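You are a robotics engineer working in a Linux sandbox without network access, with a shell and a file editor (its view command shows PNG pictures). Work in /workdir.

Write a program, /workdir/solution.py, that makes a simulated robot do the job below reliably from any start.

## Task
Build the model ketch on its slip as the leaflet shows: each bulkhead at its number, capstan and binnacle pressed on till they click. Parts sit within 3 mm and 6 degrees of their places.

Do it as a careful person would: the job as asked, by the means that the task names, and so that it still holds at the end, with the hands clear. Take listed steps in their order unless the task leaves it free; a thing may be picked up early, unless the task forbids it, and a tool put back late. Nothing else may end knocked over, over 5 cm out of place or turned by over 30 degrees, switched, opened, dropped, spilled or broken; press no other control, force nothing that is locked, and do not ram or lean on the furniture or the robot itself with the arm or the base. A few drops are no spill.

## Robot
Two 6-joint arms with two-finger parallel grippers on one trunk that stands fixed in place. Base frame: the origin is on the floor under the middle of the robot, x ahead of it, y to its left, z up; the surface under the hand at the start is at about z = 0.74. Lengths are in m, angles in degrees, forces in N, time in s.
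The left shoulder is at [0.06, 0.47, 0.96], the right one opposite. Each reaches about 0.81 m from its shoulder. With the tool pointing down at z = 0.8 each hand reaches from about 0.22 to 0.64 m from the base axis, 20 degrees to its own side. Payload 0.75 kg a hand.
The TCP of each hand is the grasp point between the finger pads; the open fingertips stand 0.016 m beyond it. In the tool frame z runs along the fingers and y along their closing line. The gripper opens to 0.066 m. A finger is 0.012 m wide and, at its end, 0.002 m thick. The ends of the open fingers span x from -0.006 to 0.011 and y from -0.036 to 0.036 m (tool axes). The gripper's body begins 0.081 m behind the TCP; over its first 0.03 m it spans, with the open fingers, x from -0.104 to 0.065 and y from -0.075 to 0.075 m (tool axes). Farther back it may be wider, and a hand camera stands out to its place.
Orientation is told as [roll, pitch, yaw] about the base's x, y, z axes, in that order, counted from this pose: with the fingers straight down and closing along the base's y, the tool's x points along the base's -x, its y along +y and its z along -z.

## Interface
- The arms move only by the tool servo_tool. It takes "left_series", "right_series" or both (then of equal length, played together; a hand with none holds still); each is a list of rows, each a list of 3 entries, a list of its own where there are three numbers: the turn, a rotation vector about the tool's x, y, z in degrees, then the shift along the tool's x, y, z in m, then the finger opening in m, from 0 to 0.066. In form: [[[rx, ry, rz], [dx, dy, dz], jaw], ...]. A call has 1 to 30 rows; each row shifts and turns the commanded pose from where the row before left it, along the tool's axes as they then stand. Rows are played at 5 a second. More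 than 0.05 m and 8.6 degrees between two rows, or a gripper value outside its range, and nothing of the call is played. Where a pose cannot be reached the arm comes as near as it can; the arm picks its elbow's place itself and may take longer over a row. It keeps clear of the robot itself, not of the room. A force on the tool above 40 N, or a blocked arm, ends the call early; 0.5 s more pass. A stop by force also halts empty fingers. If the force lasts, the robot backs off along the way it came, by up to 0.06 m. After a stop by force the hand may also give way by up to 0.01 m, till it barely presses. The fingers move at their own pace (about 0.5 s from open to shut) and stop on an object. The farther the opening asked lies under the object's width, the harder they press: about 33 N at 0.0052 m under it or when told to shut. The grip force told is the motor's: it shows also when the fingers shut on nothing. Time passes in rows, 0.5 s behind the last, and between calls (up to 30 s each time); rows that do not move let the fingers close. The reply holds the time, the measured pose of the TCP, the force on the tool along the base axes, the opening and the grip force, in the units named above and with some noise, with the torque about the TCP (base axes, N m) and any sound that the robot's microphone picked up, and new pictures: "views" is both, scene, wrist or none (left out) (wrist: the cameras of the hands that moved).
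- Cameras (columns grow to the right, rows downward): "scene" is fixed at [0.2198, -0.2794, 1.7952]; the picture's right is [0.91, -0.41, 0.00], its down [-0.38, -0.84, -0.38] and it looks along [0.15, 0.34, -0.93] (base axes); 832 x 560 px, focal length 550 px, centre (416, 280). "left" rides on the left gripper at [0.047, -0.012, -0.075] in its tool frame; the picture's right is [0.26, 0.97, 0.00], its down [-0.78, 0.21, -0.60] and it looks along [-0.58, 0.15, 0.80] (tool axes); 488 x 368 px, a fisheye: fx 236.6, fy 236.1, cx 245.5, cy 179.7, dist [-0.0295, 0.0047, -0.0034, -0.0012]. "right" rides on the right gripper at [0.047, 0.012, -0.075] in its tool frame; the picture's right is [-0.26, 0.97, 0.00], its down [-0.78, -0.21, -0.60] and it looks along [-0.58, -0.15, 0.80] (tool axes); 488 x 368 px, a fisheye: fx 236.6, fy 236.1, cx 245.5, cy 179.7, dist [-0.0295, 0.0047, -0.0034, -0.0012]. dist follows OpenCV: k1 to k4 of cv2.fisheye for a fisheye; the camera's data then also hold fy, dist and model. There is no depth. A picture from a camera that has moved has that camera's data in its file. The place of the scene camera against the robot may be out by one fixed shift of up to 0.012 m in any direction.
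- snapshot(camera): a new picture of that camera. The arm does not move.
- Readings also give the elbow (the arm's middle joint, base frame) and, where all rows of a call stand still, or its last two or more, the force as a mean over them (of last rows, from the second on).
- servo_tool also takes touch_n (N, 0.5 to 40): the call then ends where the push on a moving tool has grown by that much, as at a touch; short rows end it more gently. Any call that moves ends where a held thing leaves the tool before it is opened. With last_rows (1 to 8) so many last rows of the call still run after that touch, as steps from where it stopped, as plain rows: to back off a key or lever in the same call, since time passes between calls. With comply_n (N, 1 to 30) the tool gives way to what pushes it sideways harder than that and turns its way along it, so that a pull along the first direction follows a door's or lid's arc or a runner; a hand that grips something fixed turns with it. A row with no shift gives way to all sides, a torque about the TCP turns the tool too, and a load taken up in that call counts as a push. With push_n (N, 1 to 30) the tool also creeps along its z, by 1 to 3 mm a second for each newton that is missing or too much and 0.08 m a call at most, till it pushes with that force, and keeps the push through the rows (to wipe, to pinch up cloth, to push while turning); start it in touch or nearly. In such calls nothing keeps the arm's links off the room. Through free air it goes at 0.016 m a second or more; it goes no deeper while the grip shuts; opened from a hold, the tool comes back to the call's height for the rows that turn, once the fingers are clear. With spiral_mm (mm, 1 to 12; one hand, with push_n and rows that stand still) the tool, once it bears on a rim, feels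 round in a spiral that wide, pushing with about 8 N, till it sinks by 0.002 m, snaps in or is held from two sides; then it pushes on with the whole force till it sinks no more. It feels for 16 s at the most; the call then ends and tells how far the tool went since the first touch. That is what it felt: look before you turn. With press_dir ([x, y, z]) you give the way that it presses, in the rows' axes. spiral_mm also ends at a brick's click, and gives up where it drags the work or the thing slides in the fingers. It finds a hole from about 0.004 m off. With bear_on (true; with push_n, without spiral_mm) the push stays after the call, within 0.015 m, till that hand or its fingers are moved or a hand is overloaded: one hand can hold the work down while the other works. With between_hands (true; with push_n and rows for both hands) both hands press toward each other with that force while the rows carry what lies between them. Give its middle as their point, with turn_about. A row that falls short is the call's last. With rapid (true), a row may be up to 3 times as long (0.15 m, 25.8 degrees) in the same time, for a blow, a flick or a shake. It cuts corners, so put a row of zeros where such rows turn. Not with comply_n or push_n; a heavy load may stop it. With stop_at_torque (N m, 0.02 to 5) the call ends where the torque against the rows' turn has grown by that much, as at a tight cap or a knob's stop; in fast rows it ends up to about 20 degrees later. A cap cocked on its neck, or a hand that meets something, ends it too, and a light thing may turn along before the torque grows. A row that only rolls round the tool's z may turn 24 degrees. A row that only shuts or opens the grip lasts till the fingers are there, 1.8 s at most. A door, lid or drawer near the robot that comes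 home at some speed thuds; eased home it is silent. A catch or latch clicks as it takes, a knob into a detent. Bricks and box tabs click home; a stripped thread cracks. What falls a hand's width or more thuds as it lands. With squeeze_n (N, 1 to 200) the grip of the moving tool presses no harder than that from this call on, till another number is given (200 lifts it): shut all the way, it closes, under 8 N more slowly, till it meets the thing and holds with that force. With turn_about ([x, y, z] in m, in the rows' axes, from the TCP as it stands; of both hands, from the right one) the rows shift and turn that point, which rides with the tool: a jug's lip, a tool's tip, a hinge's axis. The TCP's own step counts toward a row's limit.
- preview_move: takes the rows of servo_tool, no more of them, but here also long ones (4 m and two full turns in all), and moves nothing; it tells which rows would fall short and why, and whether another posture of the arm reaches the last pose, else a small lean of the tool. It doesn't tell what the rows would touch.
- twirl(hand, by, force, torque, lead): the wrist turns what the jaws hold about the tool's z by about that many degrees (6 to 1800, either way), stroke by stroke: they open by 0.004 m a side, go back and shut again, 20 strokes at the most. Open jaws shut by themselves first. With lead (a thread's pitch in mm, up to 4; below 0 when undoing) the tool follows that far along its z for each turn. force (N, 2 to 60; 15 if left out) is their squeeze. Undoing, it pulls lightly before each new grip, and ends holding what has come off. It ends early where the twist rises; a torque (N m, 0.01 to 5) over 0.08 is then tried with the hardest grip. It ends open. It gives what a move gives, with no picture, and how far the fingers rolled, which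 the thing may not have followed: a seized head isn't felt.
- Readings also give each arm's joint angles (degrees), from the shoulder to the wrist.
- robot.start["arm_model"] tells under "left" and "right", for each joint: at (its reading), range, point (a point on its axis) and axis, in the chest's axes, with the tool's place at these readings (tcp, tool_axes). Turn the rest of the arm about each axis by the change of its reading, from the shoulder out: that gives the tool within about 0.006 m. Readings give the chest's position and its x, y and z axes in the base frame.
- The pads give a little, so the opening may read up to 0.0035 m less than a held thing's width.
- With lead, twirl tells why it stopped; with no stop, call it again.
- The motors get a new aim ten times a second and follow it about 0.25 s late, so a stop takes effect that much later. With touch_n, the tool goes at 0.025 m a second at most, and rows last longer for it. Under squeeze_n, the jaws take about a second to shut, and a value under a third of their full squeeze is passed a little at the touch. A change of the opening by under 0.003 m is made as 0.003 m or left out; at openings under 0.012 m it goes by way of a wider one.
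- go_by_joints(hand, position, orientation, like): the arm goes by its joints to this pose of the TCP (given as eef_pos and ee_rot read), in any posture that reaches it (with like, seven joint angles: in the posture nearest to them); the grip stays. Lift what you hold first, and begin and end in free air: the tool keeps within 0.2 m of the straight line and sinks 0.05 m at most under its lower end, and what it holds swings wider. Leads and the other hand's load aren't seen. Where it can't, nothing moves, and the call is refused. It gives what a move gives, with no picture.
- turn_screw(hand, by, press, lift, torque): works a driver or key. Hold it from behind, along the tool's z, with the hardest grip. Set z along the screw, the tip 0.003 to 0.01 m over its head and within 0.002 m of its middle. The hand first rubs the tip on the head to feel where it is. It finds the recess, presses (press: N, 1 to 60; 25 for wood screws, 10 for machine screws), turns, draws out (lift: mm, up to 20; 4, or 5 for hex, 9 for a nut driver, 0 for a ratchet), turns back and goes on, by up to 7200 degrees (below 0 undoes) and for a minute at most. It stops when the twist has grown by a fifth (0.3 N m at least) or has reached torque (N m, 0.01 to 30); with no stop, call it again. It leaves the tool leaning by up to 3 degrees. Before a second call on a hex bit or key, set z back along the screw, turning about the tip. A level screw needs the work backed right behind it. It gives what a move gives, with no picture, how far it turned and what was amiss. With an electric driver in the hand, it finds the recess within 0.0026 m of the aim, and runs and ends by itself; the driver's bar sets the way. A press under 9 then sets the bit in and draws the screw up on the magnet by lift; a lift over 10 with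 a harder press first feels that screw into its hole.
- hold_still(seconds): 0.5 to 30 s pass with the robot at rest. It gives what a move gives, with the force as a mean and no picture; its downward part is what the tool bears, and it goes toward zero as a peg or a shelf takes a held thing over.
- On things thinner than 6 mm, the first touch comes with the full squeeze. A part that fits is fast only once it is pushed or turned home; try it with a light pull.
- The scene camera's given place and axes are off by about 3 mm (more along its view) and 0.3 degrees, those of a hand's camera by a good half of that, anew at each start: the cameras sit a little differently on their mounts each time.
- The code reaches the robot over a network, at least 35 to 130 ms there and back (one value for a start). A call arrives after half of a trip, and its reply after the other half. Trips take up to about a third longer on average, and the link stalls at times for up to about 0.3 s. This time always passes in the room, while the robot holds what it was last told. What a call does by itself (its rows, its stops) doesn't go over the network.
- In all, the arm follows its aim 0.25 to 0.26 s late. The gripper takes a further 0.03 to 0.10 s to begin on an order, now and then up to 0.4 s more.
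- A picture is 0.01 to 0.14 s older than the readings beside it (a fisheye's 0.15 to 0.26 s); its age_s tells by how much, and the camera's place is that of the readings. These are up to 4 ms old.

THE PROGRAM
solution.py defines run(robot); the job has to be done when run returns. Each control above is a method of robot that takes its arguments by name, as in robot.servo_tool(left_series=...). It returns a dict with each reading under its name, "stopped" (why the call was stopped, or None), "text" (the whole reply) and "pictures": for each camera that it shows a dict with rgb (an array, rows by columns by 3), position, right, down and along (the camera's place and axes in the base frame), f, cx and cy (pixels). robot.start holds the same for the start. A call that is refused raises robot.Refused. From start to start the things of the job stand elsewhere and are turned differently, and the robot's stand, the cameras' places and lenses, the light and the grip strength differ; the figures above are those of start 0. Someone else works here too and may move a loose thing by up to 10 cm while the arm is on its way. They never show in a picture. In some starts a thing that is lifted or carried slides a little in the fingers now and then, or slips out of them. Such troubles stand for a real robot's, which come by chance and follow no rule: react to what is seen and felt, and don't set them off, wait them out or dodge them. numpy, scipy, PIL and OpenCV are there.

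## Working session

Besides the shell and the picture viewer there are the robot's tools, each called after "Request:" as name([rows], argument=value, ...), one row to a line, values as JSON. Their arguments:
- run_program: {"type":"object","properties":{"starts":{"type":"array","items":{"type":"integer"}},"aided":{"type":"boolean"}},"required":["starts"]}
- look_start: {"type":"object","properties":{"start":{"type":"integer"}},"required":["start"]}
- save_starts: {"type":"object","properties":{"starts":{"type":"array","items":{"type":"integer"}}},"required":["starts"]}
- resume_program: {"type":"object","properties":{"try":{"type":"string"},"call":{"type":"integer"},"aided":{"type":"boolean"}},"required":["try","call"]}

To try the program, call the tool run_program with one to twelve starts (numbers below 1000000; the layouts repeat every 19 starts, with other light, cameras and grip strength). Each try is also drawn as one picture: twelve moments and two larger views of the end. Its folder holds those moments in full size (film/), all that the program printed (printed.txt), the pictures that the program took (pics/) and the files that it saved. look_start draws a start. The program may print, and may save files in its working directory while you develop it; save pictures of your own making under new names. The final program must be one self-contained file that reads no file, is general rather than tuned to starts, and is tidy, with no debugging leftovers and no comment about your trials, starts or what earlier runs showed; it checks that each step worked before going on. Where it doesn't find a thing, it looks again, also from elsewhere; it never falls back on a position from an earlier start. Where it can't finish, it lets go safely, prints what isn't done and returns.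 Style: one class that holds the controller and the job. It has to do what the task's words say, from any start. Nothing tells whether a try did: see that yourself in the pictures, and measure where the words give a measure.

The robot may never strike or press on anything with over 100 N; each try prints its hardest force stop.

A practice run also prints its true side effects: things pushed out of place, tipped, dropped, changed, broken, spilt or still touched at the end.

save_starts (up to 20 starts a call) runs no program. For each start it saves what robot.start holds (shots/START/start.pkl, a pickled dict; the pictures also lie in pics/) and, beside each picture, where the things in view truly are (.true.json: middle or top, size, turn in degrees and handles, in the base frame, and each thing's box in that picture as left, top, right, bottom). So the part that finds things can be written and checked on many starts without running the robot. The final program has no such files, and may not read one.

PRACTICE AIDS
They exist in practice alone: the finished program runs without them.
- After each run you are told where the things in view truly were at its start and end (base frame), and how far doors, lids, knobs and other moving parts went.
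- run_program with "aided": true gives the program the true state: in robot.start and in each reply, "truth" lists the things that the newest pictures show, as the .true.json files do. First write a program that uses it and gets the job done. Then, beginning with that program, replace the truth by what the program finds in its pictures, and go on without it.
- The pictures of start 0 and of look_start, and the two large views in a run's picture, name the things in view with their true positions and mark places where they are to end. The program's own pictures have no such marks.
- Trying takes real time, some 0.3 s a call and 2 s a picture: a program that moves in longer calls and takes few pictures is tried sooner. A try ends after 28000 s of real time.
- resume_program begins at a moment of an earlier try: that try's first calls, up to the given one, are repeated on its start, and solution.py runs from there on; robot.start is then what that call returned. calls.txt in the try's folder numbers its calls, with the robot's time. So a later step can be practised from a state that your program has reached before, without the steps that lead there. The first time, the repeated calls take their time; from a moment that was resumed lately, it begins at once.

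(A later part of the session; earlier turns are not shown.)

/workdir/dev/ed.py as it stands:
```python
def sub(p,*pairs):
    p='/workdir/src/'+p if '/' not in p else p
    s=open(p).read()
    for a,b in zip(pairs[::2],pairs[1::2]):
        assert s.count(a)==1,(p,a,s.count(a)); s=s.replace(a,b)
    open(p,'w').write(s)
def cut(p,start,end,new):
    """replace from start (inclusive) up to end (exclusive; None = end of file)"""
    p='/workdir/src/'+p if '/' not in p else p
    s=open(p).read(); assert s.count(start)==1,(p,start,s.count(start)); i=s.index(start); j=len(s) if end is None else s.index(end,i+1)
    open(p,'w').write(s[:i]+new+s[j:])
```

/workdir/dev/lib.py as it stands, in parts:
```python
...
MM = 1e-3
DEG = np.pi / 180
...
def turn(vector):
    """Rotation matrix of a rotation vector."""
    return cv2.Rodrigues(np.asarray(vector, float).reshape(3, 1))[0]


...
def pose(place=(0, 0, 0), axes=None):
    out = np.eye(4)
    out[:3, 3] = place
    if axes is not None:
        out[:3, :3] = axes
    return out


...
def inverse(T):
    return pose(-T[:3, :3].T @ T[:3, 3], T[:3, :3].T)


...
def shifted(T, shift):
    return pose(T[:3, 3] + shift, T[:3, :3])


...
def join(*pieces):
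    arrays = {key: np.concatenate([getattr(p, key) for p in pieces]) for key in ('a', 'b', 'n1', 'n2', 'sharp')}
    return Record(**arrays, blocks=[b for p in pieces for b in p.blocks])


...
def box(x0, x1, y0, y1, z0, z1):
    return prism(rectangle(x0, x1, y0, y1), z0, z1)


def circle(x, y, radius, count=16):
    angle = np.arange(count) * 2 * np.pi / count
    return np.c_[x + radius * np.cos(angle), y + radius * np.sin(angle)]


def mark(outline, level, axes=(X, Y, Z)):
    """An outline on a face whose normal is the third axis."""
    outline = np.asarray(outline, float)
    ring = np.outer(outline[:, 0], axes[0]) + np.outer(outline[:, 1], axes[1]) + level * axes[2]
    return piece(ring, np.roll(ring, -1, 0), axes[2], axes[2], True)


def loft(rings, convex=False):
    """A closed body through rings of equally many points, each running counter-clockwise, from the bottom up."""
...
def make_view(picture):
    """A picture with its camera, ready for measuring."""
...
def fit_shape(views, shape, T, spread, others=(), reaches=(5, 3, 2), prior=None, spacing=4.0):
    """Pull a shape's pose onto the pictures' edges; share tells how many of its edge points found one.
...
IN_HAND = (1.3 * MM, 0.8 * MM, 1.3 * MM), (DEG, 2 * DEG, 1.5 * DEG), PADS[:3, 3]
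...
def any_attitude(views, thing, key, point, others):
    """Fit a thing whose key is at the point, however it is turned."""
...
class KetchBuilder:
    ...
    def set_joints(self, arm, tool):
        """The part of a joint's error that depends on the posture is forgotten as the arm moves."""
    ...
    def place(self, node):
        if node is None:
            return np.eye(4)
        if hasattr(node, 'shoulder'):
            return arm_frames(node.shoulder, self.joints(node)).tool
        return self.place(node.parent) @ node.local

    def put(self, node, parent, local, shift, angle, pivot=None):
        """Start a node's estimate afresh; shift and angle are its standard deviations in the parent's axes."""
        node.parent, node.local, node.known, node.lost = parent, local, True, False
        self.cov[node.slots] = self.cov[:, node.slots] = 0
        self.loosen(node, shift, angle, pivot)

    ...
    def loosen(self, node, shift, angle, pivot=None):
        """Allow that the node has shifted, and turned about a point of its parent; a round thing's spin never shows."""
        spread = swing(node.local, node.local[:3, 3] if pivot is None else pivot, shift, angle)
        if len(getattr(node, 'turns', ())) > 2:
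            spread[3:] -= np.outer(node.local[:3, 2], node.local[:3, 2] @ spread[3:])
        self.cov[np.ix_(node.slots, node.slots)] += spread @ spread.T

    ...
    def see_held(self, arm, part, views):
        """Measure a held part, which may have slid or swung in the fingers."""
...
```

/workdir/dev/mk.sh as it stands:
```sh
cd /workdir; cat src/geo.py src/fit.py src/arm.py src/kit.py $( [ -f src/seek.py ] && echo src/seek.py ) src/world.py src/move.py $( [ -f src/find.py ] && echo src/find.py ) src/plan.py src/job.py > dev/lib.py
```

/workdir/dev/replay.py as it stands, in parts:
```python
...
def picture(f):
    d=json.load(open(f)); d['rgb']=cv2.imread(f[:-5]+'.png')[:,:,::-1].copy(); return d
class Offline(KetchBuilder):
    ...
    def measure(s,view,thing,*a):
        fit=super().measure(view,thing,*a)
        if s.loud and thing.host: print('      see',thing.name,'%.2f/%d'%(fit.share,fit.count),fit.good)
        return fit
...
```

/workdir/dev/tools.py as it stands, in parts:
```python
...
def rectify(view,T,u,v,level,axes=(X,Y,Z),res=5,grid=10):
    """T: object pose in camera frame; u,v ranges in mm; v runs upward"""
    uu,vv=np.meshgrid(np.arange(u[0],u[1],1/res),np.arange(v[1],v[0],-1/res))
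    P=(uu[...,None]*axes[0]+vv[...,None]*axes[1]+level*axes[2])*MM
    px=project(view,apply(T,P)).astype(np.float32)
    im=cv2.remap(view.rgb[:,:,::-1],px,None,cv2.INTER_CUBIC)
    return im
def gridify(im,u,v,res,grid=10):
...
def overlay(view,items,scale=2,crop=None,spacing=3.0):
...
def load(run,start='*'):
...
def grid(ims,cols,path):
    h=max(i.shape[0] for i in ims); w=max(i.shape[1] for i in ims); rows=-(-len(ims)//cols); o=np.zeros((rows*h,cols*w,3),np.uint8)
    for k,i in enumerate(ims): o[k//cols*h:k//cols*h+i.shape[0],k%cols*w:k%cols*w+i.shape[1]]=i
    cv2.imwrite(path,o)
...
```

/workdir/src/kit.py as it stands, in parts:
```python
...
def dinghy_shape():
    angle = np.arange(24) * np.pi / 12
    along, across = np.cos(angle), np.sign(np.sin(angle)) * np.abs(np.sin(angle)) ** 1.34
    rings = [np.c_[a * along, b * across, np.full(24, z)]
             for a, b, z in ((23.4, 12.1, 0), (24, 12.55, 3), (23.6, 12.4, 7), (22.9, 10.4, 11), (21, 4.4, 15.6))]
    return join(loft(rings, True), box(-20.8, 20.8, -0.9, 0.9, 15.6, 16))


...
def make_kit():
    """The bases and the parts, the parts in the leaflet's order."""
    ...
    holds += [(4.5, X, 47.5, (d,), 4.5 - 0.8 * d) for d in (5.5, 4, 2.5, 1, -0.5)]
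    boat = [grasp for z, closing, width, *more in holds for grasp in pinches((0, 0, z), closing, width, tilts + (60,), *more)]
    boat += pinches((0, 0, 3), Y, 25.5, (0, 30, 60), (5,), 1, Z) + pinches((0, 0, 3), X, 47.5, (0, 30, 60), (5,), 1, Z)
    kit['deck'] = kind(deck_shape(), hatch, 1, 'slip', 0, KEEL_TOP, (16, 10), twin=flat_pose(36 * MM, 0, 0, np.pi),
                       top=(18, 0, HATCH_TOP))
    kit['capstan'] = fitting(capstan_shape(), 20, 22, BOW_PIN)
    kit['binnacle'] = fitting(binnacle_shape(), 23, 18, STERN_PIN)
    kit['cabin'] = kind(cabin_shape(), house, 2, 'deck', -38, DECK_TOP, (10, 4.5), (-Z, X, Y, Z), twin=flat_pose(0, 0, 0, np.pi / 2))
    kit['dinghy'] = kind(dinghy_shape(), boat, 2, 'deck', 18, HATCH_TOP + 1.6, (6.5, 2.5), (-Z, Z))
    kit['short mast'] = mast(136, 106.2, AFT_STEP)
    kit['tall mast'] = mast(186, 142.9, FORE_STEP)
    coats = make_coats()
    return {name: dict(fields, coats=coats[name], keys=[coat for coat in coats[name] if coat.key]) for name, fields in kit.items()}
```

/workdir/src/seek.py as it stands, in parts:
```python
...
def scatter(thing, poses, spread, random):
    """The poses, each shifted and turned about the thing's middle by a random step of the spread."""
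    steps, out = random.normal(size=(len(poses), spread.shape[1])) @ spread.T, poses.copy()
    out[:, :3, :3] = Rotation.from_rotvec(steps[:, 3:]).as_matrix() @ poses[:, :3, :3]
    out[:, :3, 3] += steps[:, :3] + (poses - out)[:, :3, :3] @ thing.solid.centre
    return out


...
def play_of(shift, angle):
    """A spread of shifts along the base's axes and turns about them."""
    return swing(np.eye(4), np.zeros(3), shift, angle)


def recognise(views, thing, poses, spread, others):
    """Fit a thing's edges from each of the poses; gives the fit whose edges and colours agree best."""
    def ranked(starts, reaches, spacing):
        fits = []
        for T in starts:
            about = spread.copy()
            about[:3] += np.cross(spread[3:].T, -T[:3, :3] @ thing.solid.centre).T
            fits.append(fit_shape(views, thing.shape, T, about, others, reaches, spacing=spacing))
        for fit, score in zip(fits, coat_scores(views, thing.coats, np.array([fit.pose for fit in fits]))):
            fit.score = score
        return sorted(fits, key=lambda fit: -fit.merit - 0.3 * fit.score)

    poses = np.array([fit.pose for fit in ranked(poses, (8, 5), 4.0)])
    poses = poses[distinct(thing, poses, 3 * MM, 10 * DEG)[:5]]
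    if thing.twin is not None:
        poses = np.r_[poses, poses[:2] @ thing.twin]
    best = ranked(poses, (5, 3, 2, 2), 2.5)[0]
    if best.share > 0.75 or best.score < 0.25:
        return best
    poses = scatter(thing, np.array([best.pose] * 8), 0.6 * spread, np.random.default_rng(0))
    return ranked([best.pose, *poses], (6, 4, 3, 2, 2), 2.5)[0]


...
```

View /workdir/v/a.png

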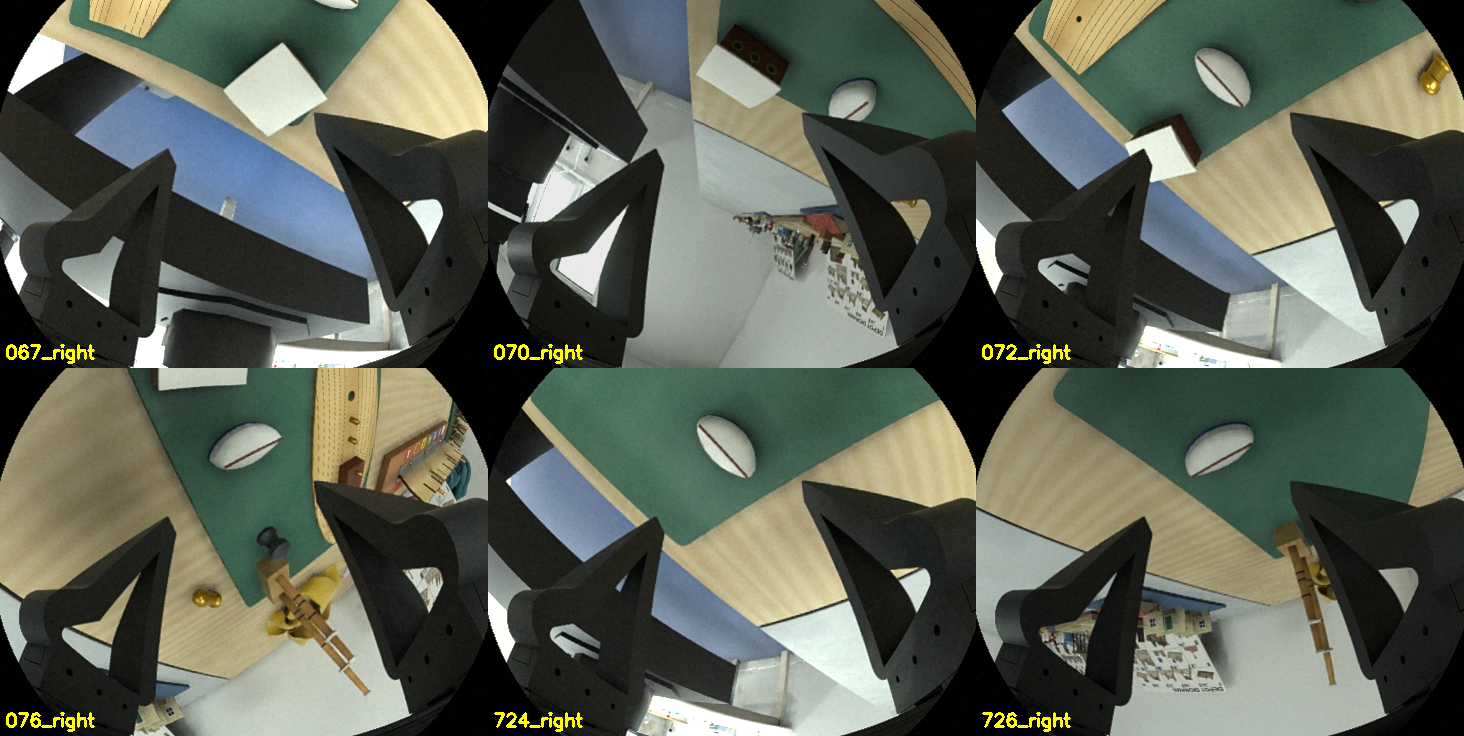

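```bash
cd /workdir/dev && cat > c91.py <<'EOF'
from replay import *
K=pickle.load(open('/workdir/v/k408.pkl','rb')); K.loud=False
views,name,point,others,fit=pickle.load(open('/workdir/v/d408.pkl','rb'))
D=K.things['dinghy']; r=np.random.default_rng(1)
for k in range(14):
    p=point+r.uniform(-3,3,3)*MM
    f=any_attitude(views,D,D.keys[0],p,others); print((p-point)/MM,'share %.2f merit %.2f score %.2f'%(f.share,f.merit,f.score),f.pose[:3,2])
for n in('729_right','740_right','747_right','766_right','772_right'):
    v=make_view(picture(f'/workdir/runs/054_start408/pics/{n}.json')); a=K.arms['right']
    K.set_joints(a,v.told@inverse(K.mounts['right'])); T=K.place(a); print(n,T[:3,3],'z',T[:3,2],'y',T[:3,1])
print(K.place(D))
EOF
time python3 c91.py
```

```text
[ 0.071  2.703 -2.135] share 0.87 merit 0.83 score 0.79 [-0.013  0.004  1.   ]
[ 2.692 -1.129 -0.46 ] share 0.87 merit 0.84 score 0.79 [-0.01   0.002  1.   ]
[ 1.966 -0.545  0.298] share 0.73 merit 0.69 score 0.76 [ 0.113  0.034 -0.993]
[-2.835  1.521  0.229] share 0.73 merit 0.69 score 0.76 [ 0.114  0.034 -0.993]
[-1.022  1.731 -1.181] share 0.87 merit 0.84 score 0.78 [-0.001 -0.002  1.   ]
[-0.279 -2.196 -0.581] share 0.87 merit 0.83 score 0.79 [-0.012  0.003  1.   ]
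[-1.779 -1.426  1.502] share 0.87 merit 0.84 score 0.78 [-0.001 -0.002  1.   ]
[-1.318 -0.089  2.884] share 0.87 merit 0.84 score 0.79 [-0.009  0.002  1.   ]
[2.77  1.349 0.247] share 0.76 merit 0.73 score 0.82 [-0.042  0.05   0.998]
[-1.339 -2.036  2.82 ] share 0.87 merit 0.84 score 0.78 [ 0.001 -0.001  1.   ]
[ 0.096 -2.305  0.741] share 0.87 merit 0.84 score 0.79 [-0.01   0.003  1.   ]
[1.66  0.678 2.504] share 0.87 merit 0.84 score 0.78 [ 0.001 -0.001  1.   ]
[-2.762  0.172 -0.244] share 0.87 merit 0.84 score 0.79 [-0.01   0.003  1.   ]
[-2.626  0.848  2.116] share 0.87 merit 0.84 score 0.80 [-0.005  0.002  1.   ]
729_right [ 0.363 -0.36   0.816] z [ 0.12  -0.003 -0.993] y [ 0.012 -1.     0.005]
740_right [0.445 0.039 1.076] z [0.027 1.    0.012] y [-0.292 -0.004  0.957]
747_right [ 0.35  -0.022  0.999] z [-0.238  0.967 -0.094] y [ 0.969  0.231 -0.083]
766_right [0.277 0.006 0.985] z [-0.248  0.948 -0.199] y [ 0.714  0.041 -0.699]
772_right [ 0.384 -0.056  1.049] z [-0.206  0.965 -0.163] y [0.147 0.195 0.97 ]
[[ 0.018  1.    -0.024  0.364]
 [-1.     0.018 -0.003 -0.361]
 [-0.002  0.024  1.     0.749]
 [ 0.     0.     0.     1.   ]]
real	0m39.640s
user	0m36.224s
sys	0m2.987s
```

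```bash
cd /workdir/dev && cat > c92.py <<'EOF'
from replay import *
K=pickle.load(open('/workdir/v/k408.pkl','rb')); K.loud=False
D=K.things['dinghy']; a=K.arms['right']; b=K.arms['left']
def view(n):
    v=make_view(picture(f'/workdir/runs/054_start408/pics/{n}.json')); arm=K.arms[n.split('_')[1]]; v.camera=arm.camera; v.n=n; v.cam=''
    K.set_joints(arm,v.told@inverse(K.mounts[arm.name])); return v
v=view('729_right'); K.loosen(D,2*MM,2*DEG); K.measure(v,D); T=shifted(K.place(a),-Z*0.05)
K.put(D,a,inverse(T)@K.place(D),*IN_HAND); a.held=D; a.width=0.046; ims=[]
for r,l in(('740_right','741_left'),('772_right','773_left')):
    vs=[view(r),view(l)]; K.see_held(a,D,vs); print(D.local[:3,3],D.local[:3,2],[K.measure(v,D).share for v in vs])
    ims.append(gridify(rectify(vs[1],K.place(D),(-30,30),(-18,18),0,res=10),(-30,30),(-18,18),10,5))
    ims.append(cv2.resize(overlay(vs[0],[(D.shape,K.place(D))],4,(170,95,320,185)),(600,360)))
grid(ims,2,'/workdir/v/a.png')
EOF
python3 c92.py
```

```text
[ 0.001 -0.001  0.017] [ 0.126  0.007 -0.992] [np.float64(0.9070961152365841), np.float64(0.6586856131843938)]
[ 0.001 -0.001  0.017] [ 0.156  0.006 -0.988] [np.float64(0.912414971947634), np.float64(0.5685464164569932)]
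```

View /workdir/v/a.png

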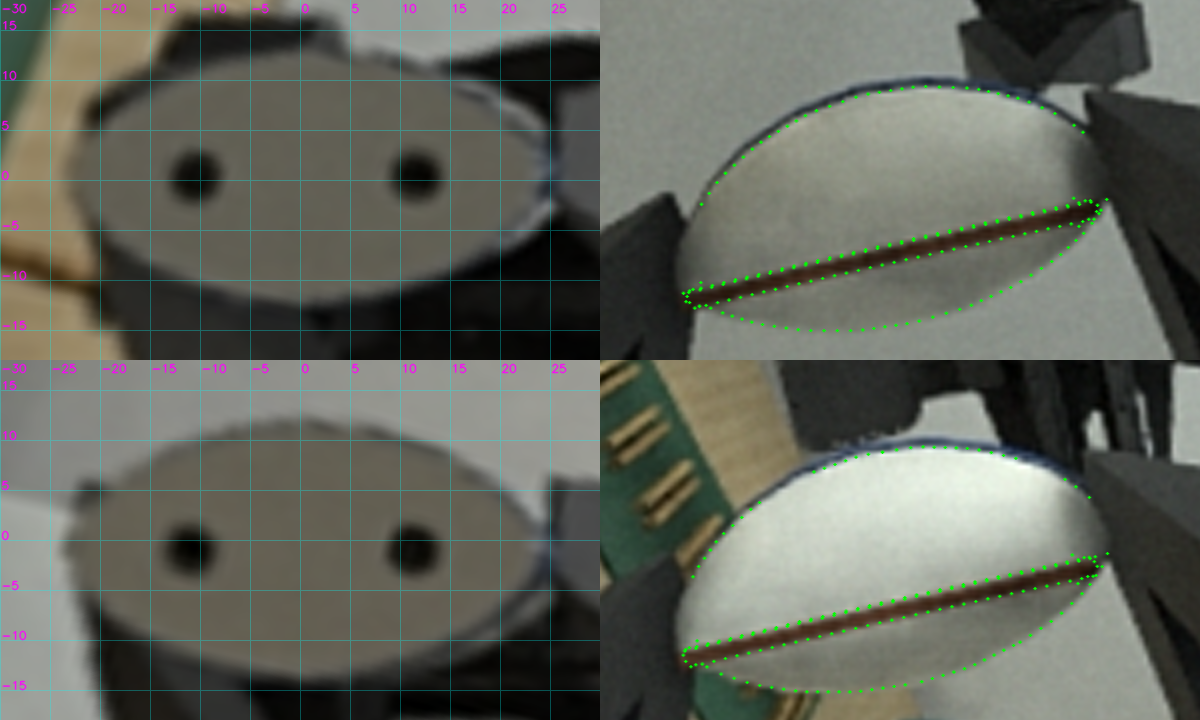

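```bash
cd /workdir/dev && cat > p1.py <<'EOF'
from ed import *
sub('kit.py','''    return join(loft(rings, True), box(-20.8, 20.8, -0.9, 0.9, 15.6, 16))
''','''    holes = [mark(circle(0, x, 2.6), 0, (Y, X, -Z)) for x in (-11, 11)]
    return join(loft(rings, True), box(-20.8, 20.8, -0.9, 0.9, 15.6, 16), *holes)
''','''(6.5, 2.5), (-Z, Z))
''','''(6.5, 2.5), (-Z, Z),
                         twin=pose(Z * 15 * MM, turn(X * np.pi)))
''')
sub('seek.py','''    poses = scatter(thing, np.array([best.pose] * 8), 0.6 * spread, np.random.default_rng(0))
''','''    starts = [best.pose] * 8 + ([] if thing.twin is None else [best.pose @ thing.twin] * 4)
    poses = scatter(thing, np.array(starts), 0.6 * spread, np.random.default_rng(0))
''')
EOF
PYTHONPATH=. python3 p1.py; sh mk.sh; cat > c91.py <<'EOF'
from replay import *
K=pickle.load(open('/workdir/v/k408.pkl','rb')); K.loud=False
for n,k in make_kit().items(): vars(K.things[n]).update(k)
views,name,point,others,fit=pickle.load(open('/workdir/v/d408.pkl','rb'))
D=K.things['dinghy']; r=np.random.default_rng(1); out=[]
for k in range(40):
    p=point+r.uniform(-4,4,3)*MM
    f=any_attitude(views,D,D.keys[0],p,others); out.append('%.2f/%.1f'%(f.share,f.pose[2,2]))
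print(*out)
f=fit_shape(views,D.shape,fit.pose@D.twin,play_of(3*MM,15*DEG),others,(8,5,3,2,2),spacing=2.5); print('flipped',f.share,[fit_shape([v],D.shape,f.pose,play_of(MM,DEG),others,(3,2),spacing=2.5).share for v in views])
EOF
time python3 c91.py
```

```text
0.87/1.0 0.87/1.0 0.87/1.0 0.87/1.0 0.87/1.0 0.87/1.0 0.87/1.0 0.87/1.0 0.87/1.0 0.87/1.0 0.87/1.0 0.87/1.0 0.83/1.0 0.87/1.0 0.87/1.0 0.87/1.0 0.87/1.0 0.88/1.0 0.87/1.0 0.87/1.0 0.87/1.0 0.87/1.0 0.87/1.0 0.88/1.0 0.87/1.0 0.87/1.0 0.87/1.0 0.87/1.0 0.88/1.0 0.87/1.0 0.87/1.0 0.87/1.0 0.87/1.0 0.87/1.0 0.87/1.0 0.86/1.0 0.87/1.0 0.87/1.0 0.87/1.0 0.87/1.0
flipped 0.47184586017052504 [np.float64(0.5820666008903503), np.float64(0.38285742481476115)]
real	2m2.619s
user	1m52.479s
sys	0m8.574s
```

```bash
cd /workdir; ls; ls src dev bak; wc -l src/*.py solution.py
```

```text
bak
dev
pics
runs
shots
solution.py
src
start0
v
bak:
ctx10
ctx11
ctx12
ctx13
ctx14
ctx15a
ctx16
ctx6
ctx7
ctx8
ctx9
dev_030b.py
dev_032.py
final1
job_rake.py
plan_rake.py
src_ctx4a
src_ctx5

dev:
a2.py
base0.py
base1.py
c1.py
c10.py
c100.py
c11.py
c12.py
c13.py
c14.py
c15.py
c16.py
c2.py
c20.py
c21.py
c22.py
c23.py
c24.py
c25.py
c26.py
c27.py
c28.py
c29.py
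c3.py
c30.py
c31.py
c32.py
c33.py
c34.py
c35.py
c36.py
c37.py
c38.py
c39.py
c4.py
c40.py
c41.py
c42.py
c43.py
c44.py
c45.py
c5.py
c50.py
c51.py
c52.py
c53.py
c54.py
c55.py
c56.py
c57.py
c6.py
c60.py
c61.py
c62.py
c63.py
c64.py
c65.py
c66.py
c67.py
c68.py
c69.py
c7.py
c8.py
c80.py
c81.py
c82.py
c83.py
c84.py
c85.py
c86.py
c87.py
c88.py
c89.py
c9.py
c90.py
c91.py
c92.py
c93.py
c94.py
c95.py
c96.py
c97.py
c98.py
c99.py
e1.py
e2.py
e3.py
e4.py
e5.py
e6.py
e7.py
e8.py
e9.py
ed.py
fake.py
final.sh
harness.py
hull.py
kin.py
kin0.py
lg.py
lg.sh
lib.py
lint.py
m1.py
m10.py
m11.py
m12.py
m13.py
m2.py
m3.py
m4.py
m5.py
m6.py
m7.py
m8.py
m9.py
mk.sh
mont.py
old_rays.txt
p1.py
par.sh
replay.py
shapes.py
t1.py
t2.py
t3.py
t4.py
tools.py
truth.py
use.sh
wrap.py

src:
arm.py
find.py
fit.py
geo.py
job.py
kit.py
main.py
move.py
plan.py
seek.py
world.py
   126 src/arm.py
   259 src/find.py
   116 src/fit.py
   361 src/geo.py
   444 src/job.py
   255 src/kit.py
     5 src/main.py
   277 src/move.py
   321 src/plan.py
   209 src/seek.py
   170 src/world.py
  2584 solution.py
  5127 total
```

```bash
cd /workdir; cat src/plan.py
```

```text
    # ------------------------------------------------------------ choosing grasps

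    @staticmethod
    def reach_costs(arm, tools, lift, fine=False):
        """How awkward poses of the tool are for the arm, there and lifted; fine work wants a well bent elbow."""
        lifted = tools.copy()
        lifted[..., 2, 3] += lift
        q = solve_joints(arm.shoulder, np.array([tools, lifted])) - arm.errors.sum(0)
        room = joint_room(q).min(0)
        costs = 2.5 * np.exp(-np.abs(room) / (10 * DEG)) + fine * np.exp(3.5 - q[0, ..., 2] / (15 * DEG))
        return np.where((room > 0) & (tools[..., 2, 2] < 1.1 - fine), costs, np.inf)

    @staticmethod
    def opening(tool, width, obstacles):
        """How far to open the fingers for coming down to a pose, and the gap that this leaves."""
        ways = []
        for opening in min(width + 0.014, WIDEST), width + 0.008:
            gap = 7 * MM
            for height in (0, 0.015, 0.032, 0.05):
                gap = clearance(hand_bodies(shifted(tool, Z * height), opening), obstacles, gap, MM) if gap > MM else 0
            ways.append((gap, opening))
            if gap > 2.5 * MM:
                break
        gap, opening = max(ways)
        return opening, gap

    def gap_cost(self, arm, tool, width, obstacles):
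        """How tight it is for the open hand to come down to a pose."""
        opening, gap = self.opening(tool, width, obstacles)
        if gap <= MM:
            return np.inf
        forearm = arm_frames(arm.shoulder, solve_joints(arm.shoulder, tool)).forearm
        if clearance([(HAND[3], forearm)], obstacles, 0.01) < 0.01:
            return np.inf
        return 1.4 * np.exp((MM - gap) / (1.5 * MM)) + (opening < width + 0.01)

    def options(self, thing, at, lift, but=(), fine=False):
        """The grasps of a thing at a pose: how awkward they are (by arm, turn and grasp) and how tight."""
        arms, tools = list(self.arms.values()), at @ thing.grasps.poses
        obstacles = self.obstacles(thing, *but) + [(thing.solid, at)]

        @lru_cache(maxsize=None)
        def tightness(a, turned, k):
            return self.gap_cost(arms[a], tools[turned, k], thing.grasps.widths[k], obstacles)

        return Record(arms=arms, reach=np.array([self.reach_costs(arm, tools, lift, fine) for arm in arms]), tightness=tightness)

    def pick_options(self, part):
        return self.options(part, self.place(part), 0.07)

    def seat_options(self, part):
        return self.options(part, self.seat(part), part.entry + 0.04, fine=True)

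    @staticmethod
    def best_turns(options):
        """For each arm and grasp, the cost of its best turn."""
        count, _, grasps = options.reach.shape
        return np.array([[cheapest(options.reach[a, :, k], lambda turned: options.tightness(a, turned, k))[1]
                          for k in range(grasps)] for a in range(count)])

    def seat(self, part):
        """Where a part belongs."""
        host = self.things[part.host]
        return (self.place(host) if host.host is None or host.parent is self.slip else self.seat(host)) @ part.seat

    def plan_carry(self, part):
        """The arm, turn and grasp that bring a part from where it is to its seat, and what that costs."""
        here, there = self.pick_options(part), self.seat_options(part)
        index, cost = cheapest(here.reach[:, :, None] + there.reach[:, None] + part.grasps.costs,
                               lambda a, t1, t2, k: here.tightness(a, t1, k) + there.tightness(a, t2, k))
        return index and (here.arms[index[0]], index[1], index[3]), cost

    def plan_pick(self, part):
        """The arm, turn and grasp that get hold of a part, if need be askew by a pose of the tool; and their cost."""
        arms, at = list(self.arms.values()), self.place(part)
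        tools, obstacles = at @ part.grasps.poses, self.obstacles(part) + [(part.solid, at)]
        turned, k = np.nonzero((tools[..., 2, 2] < -0.3) & (np.abs(tools[..., 2, 1]) < 0.6))
        tools, widths = tools[turned, k], part.grasps.widths[k]
        shares = np.random.default_rng(part.picks).uniform(-1, 1, (80, 5)) * np.linspace(0, 1, 80)[:, None] ** 0.3
        skews = np.reshape([skew_of(tool, width, share) for tool, width in zip(tools, widths) for share in shares], (-1, 80, 4, 4))
        tools = tools[:, None] @ skews
        costs = 0.3 * part.grasps.costs[k][:, None] + 1.5 * shares.any(1)
        costs += np.linalg.norm(shares * (0.9, 0.9, 3.7, 0.6, 3.4), axis=1)
        dead_ends = 4 * np.isinf(self.onward_costs(part)[:, k, None])
        index, cost = cheapest(np.array([self.reach_costs(arm, tools, 0.07) for arm in arms]) + costs + dead_ends,
                               lambda a, g, s: self.gap_cost(arms[a], tools[g, s], widths[g], obstacles))
        if index is None:
            return None, cost
        a, g, s = index
        return (arms[a], turned[g], k[g], skews[g, s]), cost - dead_ends[a, g, 0]

    def neighbours(self, part):
        """The loose parts near a part."""
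        return [other for other in self.known(part) if other.host and self.root(other) is not self.slip
                and np.linalg.norm(self.middle(other) - self.middle(part)) < 0.2]

    def plan_clearing(self, part):
        """A loose part that keeps the hands from a part, with the arm, turn and grasp to lay it aside; or None."""
        for other in (other for other in self.neighbours(part) if not other.lost):
            freed, here = self.options(part, self.place(part), 0.07, [other]), self.pick_options(other)
            tips = other.stances[:, None] @ other.grasps.poses[0] @ pose(Z * FINGERTIP)
            downward = (-tips[..., 2, 2] * (tips[..., 2, 3] > 4 * MM)).max(0)
            index, _ = cheapest(here.reach + np.where(downward > 0.6, other.grasps.costs - 3 * downward, np.inf), here.tightness)
            if index and cheapest(freed.reach + 0.3 * part.grasps.costs, freed.tightness)[1] < 4:
                return other, (here.arms[index[0]], *index[1:])
        return None

    def plan_fit(self, arm, part, turns):
        """The one of these turns in which a held part is best fitted, or None."""
        tools, obstacles = self.seat(part) @ turns @ inverse(part.local), self.obstacles()
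        index, _ = cheapest(self.reach_costs(arm, tools, part.entry + 0.04, True),
                            lambda turned: self.gap_cost(arm, tools[turned], arm.width, obstacles))
        return index and turns[index]

    def plan_press(self, part):
        """The arm, and the pose of its tool in a part's frame, with which the shut fingertips bear on its top."""
        arms, obstacles, tilts = list(self.arms.values()), self.obstacles(part), np.arange(-60, 61, 15) * DEG
        tips = np.array([[pose(part.top, turn(Z * yaw) @ FINGERS_DOWN @ turn(Y * tilt))
                          @ pose(-Z * FINGERTIP - X * (1.5 - 3.5 * np.sign(tilt)) * MM) for tilt in tilts]
                         for yaw in np.arange(0, 360, 20) * DEG])
        tools = self.place(part) @ tips
        index, _ = cheapest(np.array([self.reach_costs(arm, tools, 0.05, True) for arm in arms]) + 2 * np.abs(tilts),
                            lambda a, *k: self.gap_cost(arms[a], tools[k], 0, obstacles))
        if index is None:
            raise LookupError(f'no way to press the {part.name}')
        return arms[index[0]], tips[index[1:]]

    def on_bench(self, points, margin):
        """Which points lie so far inside the bench's edges."""
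        offsets = apply(inverse(self.place(self.bench)), points)[..., :2]
        return (np.abs(offsets) < np.subtract((0.396, 0.596), margin)).all(-1)

    def fit_costs(self, part):
        """For each arm and grasp, how awkward it is to fit a part that is held so."""
        return self.best_turns(self.seat_options(part)) + part.grasps.costs

    def onward_costs(self, part):
        """The same, with the choice of handing it over first where the grasp leaves room for the other hand."""
        costs, poses, widths = self.fit_costs(part), part.grasps.poses, part.grasps.widths
        onward, wrists = costs.copy(), (poses @ pose(-Z * 0.09))[..., :3, 3]
        for a, k in np.argwhere(np.isinf(costs)):
            spans = np.linalg.norm(wrists - wrists[0, k], axis=2) * np.isfinite(costs[1 - a])
            farthest = zip(*np.unravel_index(np.argsort(-spans, axis=None)[:4], spans.shape))
            if any(spans[t, j] and hands_gap(poses[0, k], widths[k], poses[t, j], widths[j]) > 4 * MM for t, j in farthest):
                onward[a, k] = costs[1 - a].min() + 8 + part.grasps.costs[k]
        return onward

    def plan_detour(self, arm, part, grip, width):
        """How to go on with a part that cannot be fitted as it is held: a method with its arguments, or None."""
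        for costs in self.fit_costs, self.onward_costs:
            usable = costs(part)
            goal, cost = self.plan_relay(arm, part, grip, width, usable)
            meeting, other_cost = self.plan_handover(arm, part, grip, width, usable[int(arm.name == 'left')])
            if min(cost, other_cost) < 20:
                return (self.hand_over, arm, part, *meeting) if other_cost < cost else (self.put_down, arm, part, goal)
        return None

    def plan_handover(self, giver, part, grip, width, usable):
        """Where to hold out a part, and the turn and grasp with which the other hand takes it; and what that costs."""
        taker, fingers, widths = self.other(giver), part.grasps.poses, part.grasps.widths
        costs = np.tile(usable, (len(part.turns), 1))
        for turned, k in np.argwhere(np.isfinite(costs)):
            grasp = fingers[turned, k], widths[k]
            gap = hands_gap(grip, width, *grasp)
            free = gap > 3 * MM and clearance(way_in(*grasp), [(part.solid, np.eye(4))], MM, MM) >= MM
            costs[turned, k] += np.exp((5 * MM - gap) / (2 * MM)) if free else np.inf
        turned, k = np.unravel_index(np.argsort(costs, axis=None)[:30], costs.shape)
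        random = np.random.default_rng(0)
        holds = np.tile(np.eye(4), (12000, 1, 1))
        holds[:, :3, :3] = Rotation.random(len(holds), random).as_matrix()
        holds[:, :3, 3] = random.uniform((0.26, -0.15, 0.92), (0.46, 0.15, 1.08), (len(holds), 3))
        giving = self.reach_costs(giver, holds @ grip, 0)
        holds, giving = holds[giving < 1.5], giving[giving < 1.5]
        taking = [self.reach_costs(taker, holds[:, None] @ fingers[turned, k] @ pose(-Z * back), 0) for back in (0, 0.11)]
        obstacles = self.obstacles(part)

        def crowding(h, g):
            tools = holds[h] @ grip, holds[h] @ fingers[turned[g], k[g]] @ pose(-Z * 0.11)
            first, second = [self.bodies(arm, solve_joints(arm.shoulder, tool), WIDEST) for arm, tool in zip((giver, taker), tools)]
            gap = min(clearance(first + second, obstacles, 0.05), clearance(first, second, 0.05) + 0.01)
            return 0 if gap >= 0.045 else np.inf

        total = giving[:, None] + np.maximum(*taking) + costs[turned, k]
        index, cost = cheapest(np.where(total < total.min(initial=20) + 1.5, total, np.inf), crowding)
        return index and (holds[index[0]], turned[index[1]], k[index[1]]), cost

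    def plan_relay(self, arm, part, grip, width, usable):
        """Where to put down a part that is held at grip, if possible so that it can be taken again in a way that fits;
        and what that costs, which is 20 or more where it cannot."""
        obstacles, table = self.obstacles(part), [(self.bench.solid, self.place(self.bench))]
        spots = list(grid_points(np.arange(0.22, 0.56, 0.03), np.arange(-0.56, 0.57, 0.04), [TABLE]))
        spots += [apply(self.place(self.board), (x, y, MAT * MM)) for x in (-0.1, -0.05, 0, 0.05) for y in (0, 0.03, 0.06)]
        room = min(part.solid.radius, 0.035) + 0.02
        ball = solid(lathe([(room / MM, 2), (room / MM, 40)], count=8).blocks, 0.01)
        spots = [p for p in spots if self.on_bench(p, room) and clearance([(ball, pose(p))], obstacles, MM, MM) >= MM]
        spots = np.array([flat_pose(*p, yaw) for p in spots[::len(spots) // 40 + 1] for yaw in np.arange(0, 360, 30) * DEG])
        arms, places, costs, retakes = list(self.arms.values()), [], [], []
        for stance in [*part.stances, *stances(part.shape, [-self.place(part)[2, :3]])] * bool(len(spots)):
            steady = len(places) < len(part.stances) and apply(stance, part.solid.centre)[2] < 0.02
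            tools = spots[0] @ stance @ part.grasps.poses
            turned, k = np.nonzero((tools[..., 2, 2] < -0.5) & (np.abs(tools[..., 2, 1]) < 0.2) & np.isfinite(usable).any(0))
            gaps = np.array([self.gap_cost(arm, tools[i, j], part.grasps.widths[j], table) for i, j in zip(turned, k)])
            again = spots[:, None] @ stance @ part.grasps.poses[turned, k]
            ways = np.stack([self.reach_costs(a, again, 0.07) + gaps + cost[k] for a, cost in zip(arms, usable)], 1)
            onward = ways.min((1, 2), initial=20) if steady else np.full(len(spots), 25)
            tips = min(apply(T, body.points)[:, 2].min() for body, T in hand_bodies(stance @ grip, width + 0.014))
            drop = np.clip(3 * MM - tips, 0, 7 * MM)
            places.append(spots @ shifted(stance, Z * drop))
            costs.append(self.reach_costs(arm, places[-1] @ grip, 0.07) + onward + 200 * drop)
            retakes.append((np.where(ways < onward[:, None, None] + 1, ways, np.inf), again, part.grasps.widths[k], onward))

        def hemmed_in(s, k):
            ways, again, widths, onward = retakes[s]
            free = (np.isfinite(self.gap_cost(arms[a], again[k, g], widths[g], obstacles))
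                    for a, g in np.argwhere(np.isfinite(ways[k])))
            return 0 if onward[k] >= 20 or any(free) else 20 - onward[k]

        def tightness(s, k):
            core = apply(places[s][k], (part.solid.points + part.solid.centre) / 2)
            borne, inland = (self.on_bench(core, margin).all() for margin in (0.01, 0.08))
            clear = borne and clearance([(part.solid, shifted(places[s][k], Z * 0.015))], obstacles, 0.012) >= 0.012
            cost = self.gap_cost(arm, places[s][k] @ grip, width, obstacles) + (not inland) if clear else np.inf
            return cost + hemmed_in(s, k) if np.isfinite(cost) else cost

        index, cost = cheapest(np.array(costs), tightness)
        return index and places[index[0]][index[1]], cost

    # ------------------------------------------------------------ choosing where a base should stand

    def plan_drag(self, base, goal):
        """The arm and grasp that drag a base to the goal, or None. The base may follow only half of the hand's turn."""
        start, riders = self.place(base), self.riders(base)
        step = difference(goal, start)
        path = np.array([nudged(start, step * share) for share in np.linspace(0, 1, 5)])
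        others = self.obstacles(base, self.bench, *riders)
        lagging = [nudged(start, step * (1, 1, 1, 1, 1, 0.5) * share) for share in (0.5, 1)]
        if not keeps_clear(base.solid, path, others, 0.01) or not keeps_clear(base.solid, [start] + lagging, others, 0):
            return None
        here = self.options(base, start, 0.05)
        there = self.options(base, goal, 0.05, riders)
        along = np.array([self.reach_costs(arm, path[:, None, None] @ base.grasps.poses, 0.05).max(0) for arm in here.arms])
        index, _ = cheapest(along + base.grasps.costs, lambda *index: here.tightness(*index) + there.tightness(*index))
        return index and (here.arms[index[0]], *index[1:])

    def plan_tow(self, goal):
        """The arm and the grasp at an end of the slip that bring it nearest to the goal, and its poses on the way; or
        None. The slip turns as friction makes it. The stern goes first, for the hand needs more room there."""
        arms, grips, start = list(self.arms.values()), slip_ends(), self.place(self.slip)
        load = [self.slip] + self.riders(self.slip)
        others, things, obstacles = self.obstacles(*load), self.obstacles(self.bench, *load), self.obstacles()
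        steps = np.array([[flat_pose(x, y, 0, grip[0, 3] * y / 0.16 ** 2) for x, y in circle(0, 0, 0.015, 12)]
                          for grip in grips])
        paths = start @ np.stack([np.linalg.matrix_power(steps, k) for k in range(12)], 2)
        tools = paths @ grips[:, None, None]
        misses = np.reshape([astray(T, goal) for T in paths.reshape(-1, 4, 4)], paths.shape[:3])
        costs = np.maximum.accumulate([self.reach_costs(arm, tools, 0.04) for arm in arms], -1)
        costs += 100 * misses + 15 * grips[:, 0, 3, None, None]

        @lru_cache(maxsize=None)
        def free(g, way, k):
            if k == 0:
                approach = [tools[g, 0, 0] @ pose(-Z * back) for back in (0, 0.02, 0.04, 0.06)]
                hand = [body for tool in approach for body in hand_bodies(tool, 0.022)]
                return clearance(hand, obstacles, 3 * MM) >= 3 * MM
            return (free(g, way * (k > 1), k - 1) and keeps_clear(self.slip.solid, [start, paths[g, way, k]], things, 0.011)
                    and clearance(hand_bodies(tools[g, way, k], 0.022), others, 8 * MM) >= 8 * MM)

        index, _ = cheapest(np.where(misses < astray(start, goal) - 5 * MM, costs, np.inf),
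                            lambda _, *way: 0 if free(*way) else np.inf)
        return index and (arms[index[0]], grips[index[1]], paths[index[1:3]][1:index[3] + 1])

    def riders(self, base):
        """The things that stand on a base."""
        return [thing for thing in self.known() if thing.parent is base or getattr(thing.parent, 'parent', None) is base]

    def plan_stand(self, base, needs):
        """A better place for a base, or None. Each need is a list of ways to meet it: an arm, poses of the tool in the
        base's frame, their costs and how far they lift. The first need counts the most."""
        start = self.place(base)
        steps = np.array([(x, y, yaw) for x in np.arange(-0.27, 0.1, 0.03) for y in np.arange(-0.16, 0.17, 0.04)
                          for yaw in np.arange(-60, 61, 15) * DEG]).round(6)
        stands = np.array([nudged(start, np.r_[x, y, 0, 0, 0, yaw]) for x, y, yaw in steps])
        moved = np.linalg.norm(steps * (5, 5, 1), axis=1)
        borne = self.on_bench(stands[:, None, :3, 3] + stands[:, None, :3, 0] * [[-0.12], [0.12]], 0.03).all(1)
        stands, moved = stands[borne | (moved == 0)], moved[borne | (moved == 0)]
        costs = moved + 2.0 * (moved > 0)
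        batches, fine = np.array_split(stands, len(stands) // 60 + 1), base is self.slip
        for k, ways in enumerate(needs):
            ways = [np.concatenate([(self.reach_costs(arm, some[:, None] @ tools, lift, fine) + cost).min(1)
                                    for some in batches]) for arm, tools, cost, lift in ways]
            costs += np.min(ways + [np.full(len(stands), 14.0 if k else 100.0)], axis=0)
        index, _ = cheapest(costs, lambda k: np.inf if moved[k] and not self.plan_drag(base, stands[k])
                            else 8 * (base is self.slip and not self.towable(stands[k])))
        return stands[index] if moved[index] else None

    def towable(self, stand):
        """Whether the slip could be towed home from a stand."""
        others = self.obstacles(self.slip, *self.parts)
        return astray(stand, self.slip.home) < 0.03 or any(
            np.isfinite([self.reach_costs(arm, tool, 0.04) for arm in self.arms.values()]).any()
            and clearance(hand_bodies(tool, WIDEST) + hand_bodies(tool @ pose(-Z * 0.06), WIDEST), others, 0.02) >= 0.02
            for tool in (stand @ grip for grip in slip_ends() if grip[0, 3] < 0))

    def seat_needs(self, part):
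        """The ways to reach a part's seat, for plan_stand()."""
        picks = np.minimum(self.best_turns(self.pick_options(part)), 6.0) + part.grasps.costs
        seat, ways = inverse(self.place(self.slip)) @ self.seat(part), []
        slant = part.grasps.poses[0, :, 2, 2]
        for arm, costs in zip(self.arms.values(), picks):
            order = np.array([k for k in np.argsort(costs) if slant[k] < -0.3])
            order = order[np.unique(part.grasps.poses[0, order, :3, :3].round(2), axis=0, return_index=True)[1]]
            tools = (seat @ part.grasps.poses[:, order]).reshape(-1, 4, 4)
            ways.append((arm, tools, np.tile(costs[order], len(part.turns)), part.entry + 0.04))
        return ways

    def pick_needs(self, part):
        """The ways to reach a part in the rack, for plan_stand()."""
        downward = part.grasps.poses[0, :, 2, 2] < -0.5
        tools = (part.local @ part.grasps.poses[:, downward]).reshape(-1, 4, 4)
        return [(arm, tools, np.tile(part.grasps.costs[downward], len(part.turns)), 0.07) for arm in self.arms.values()]
```

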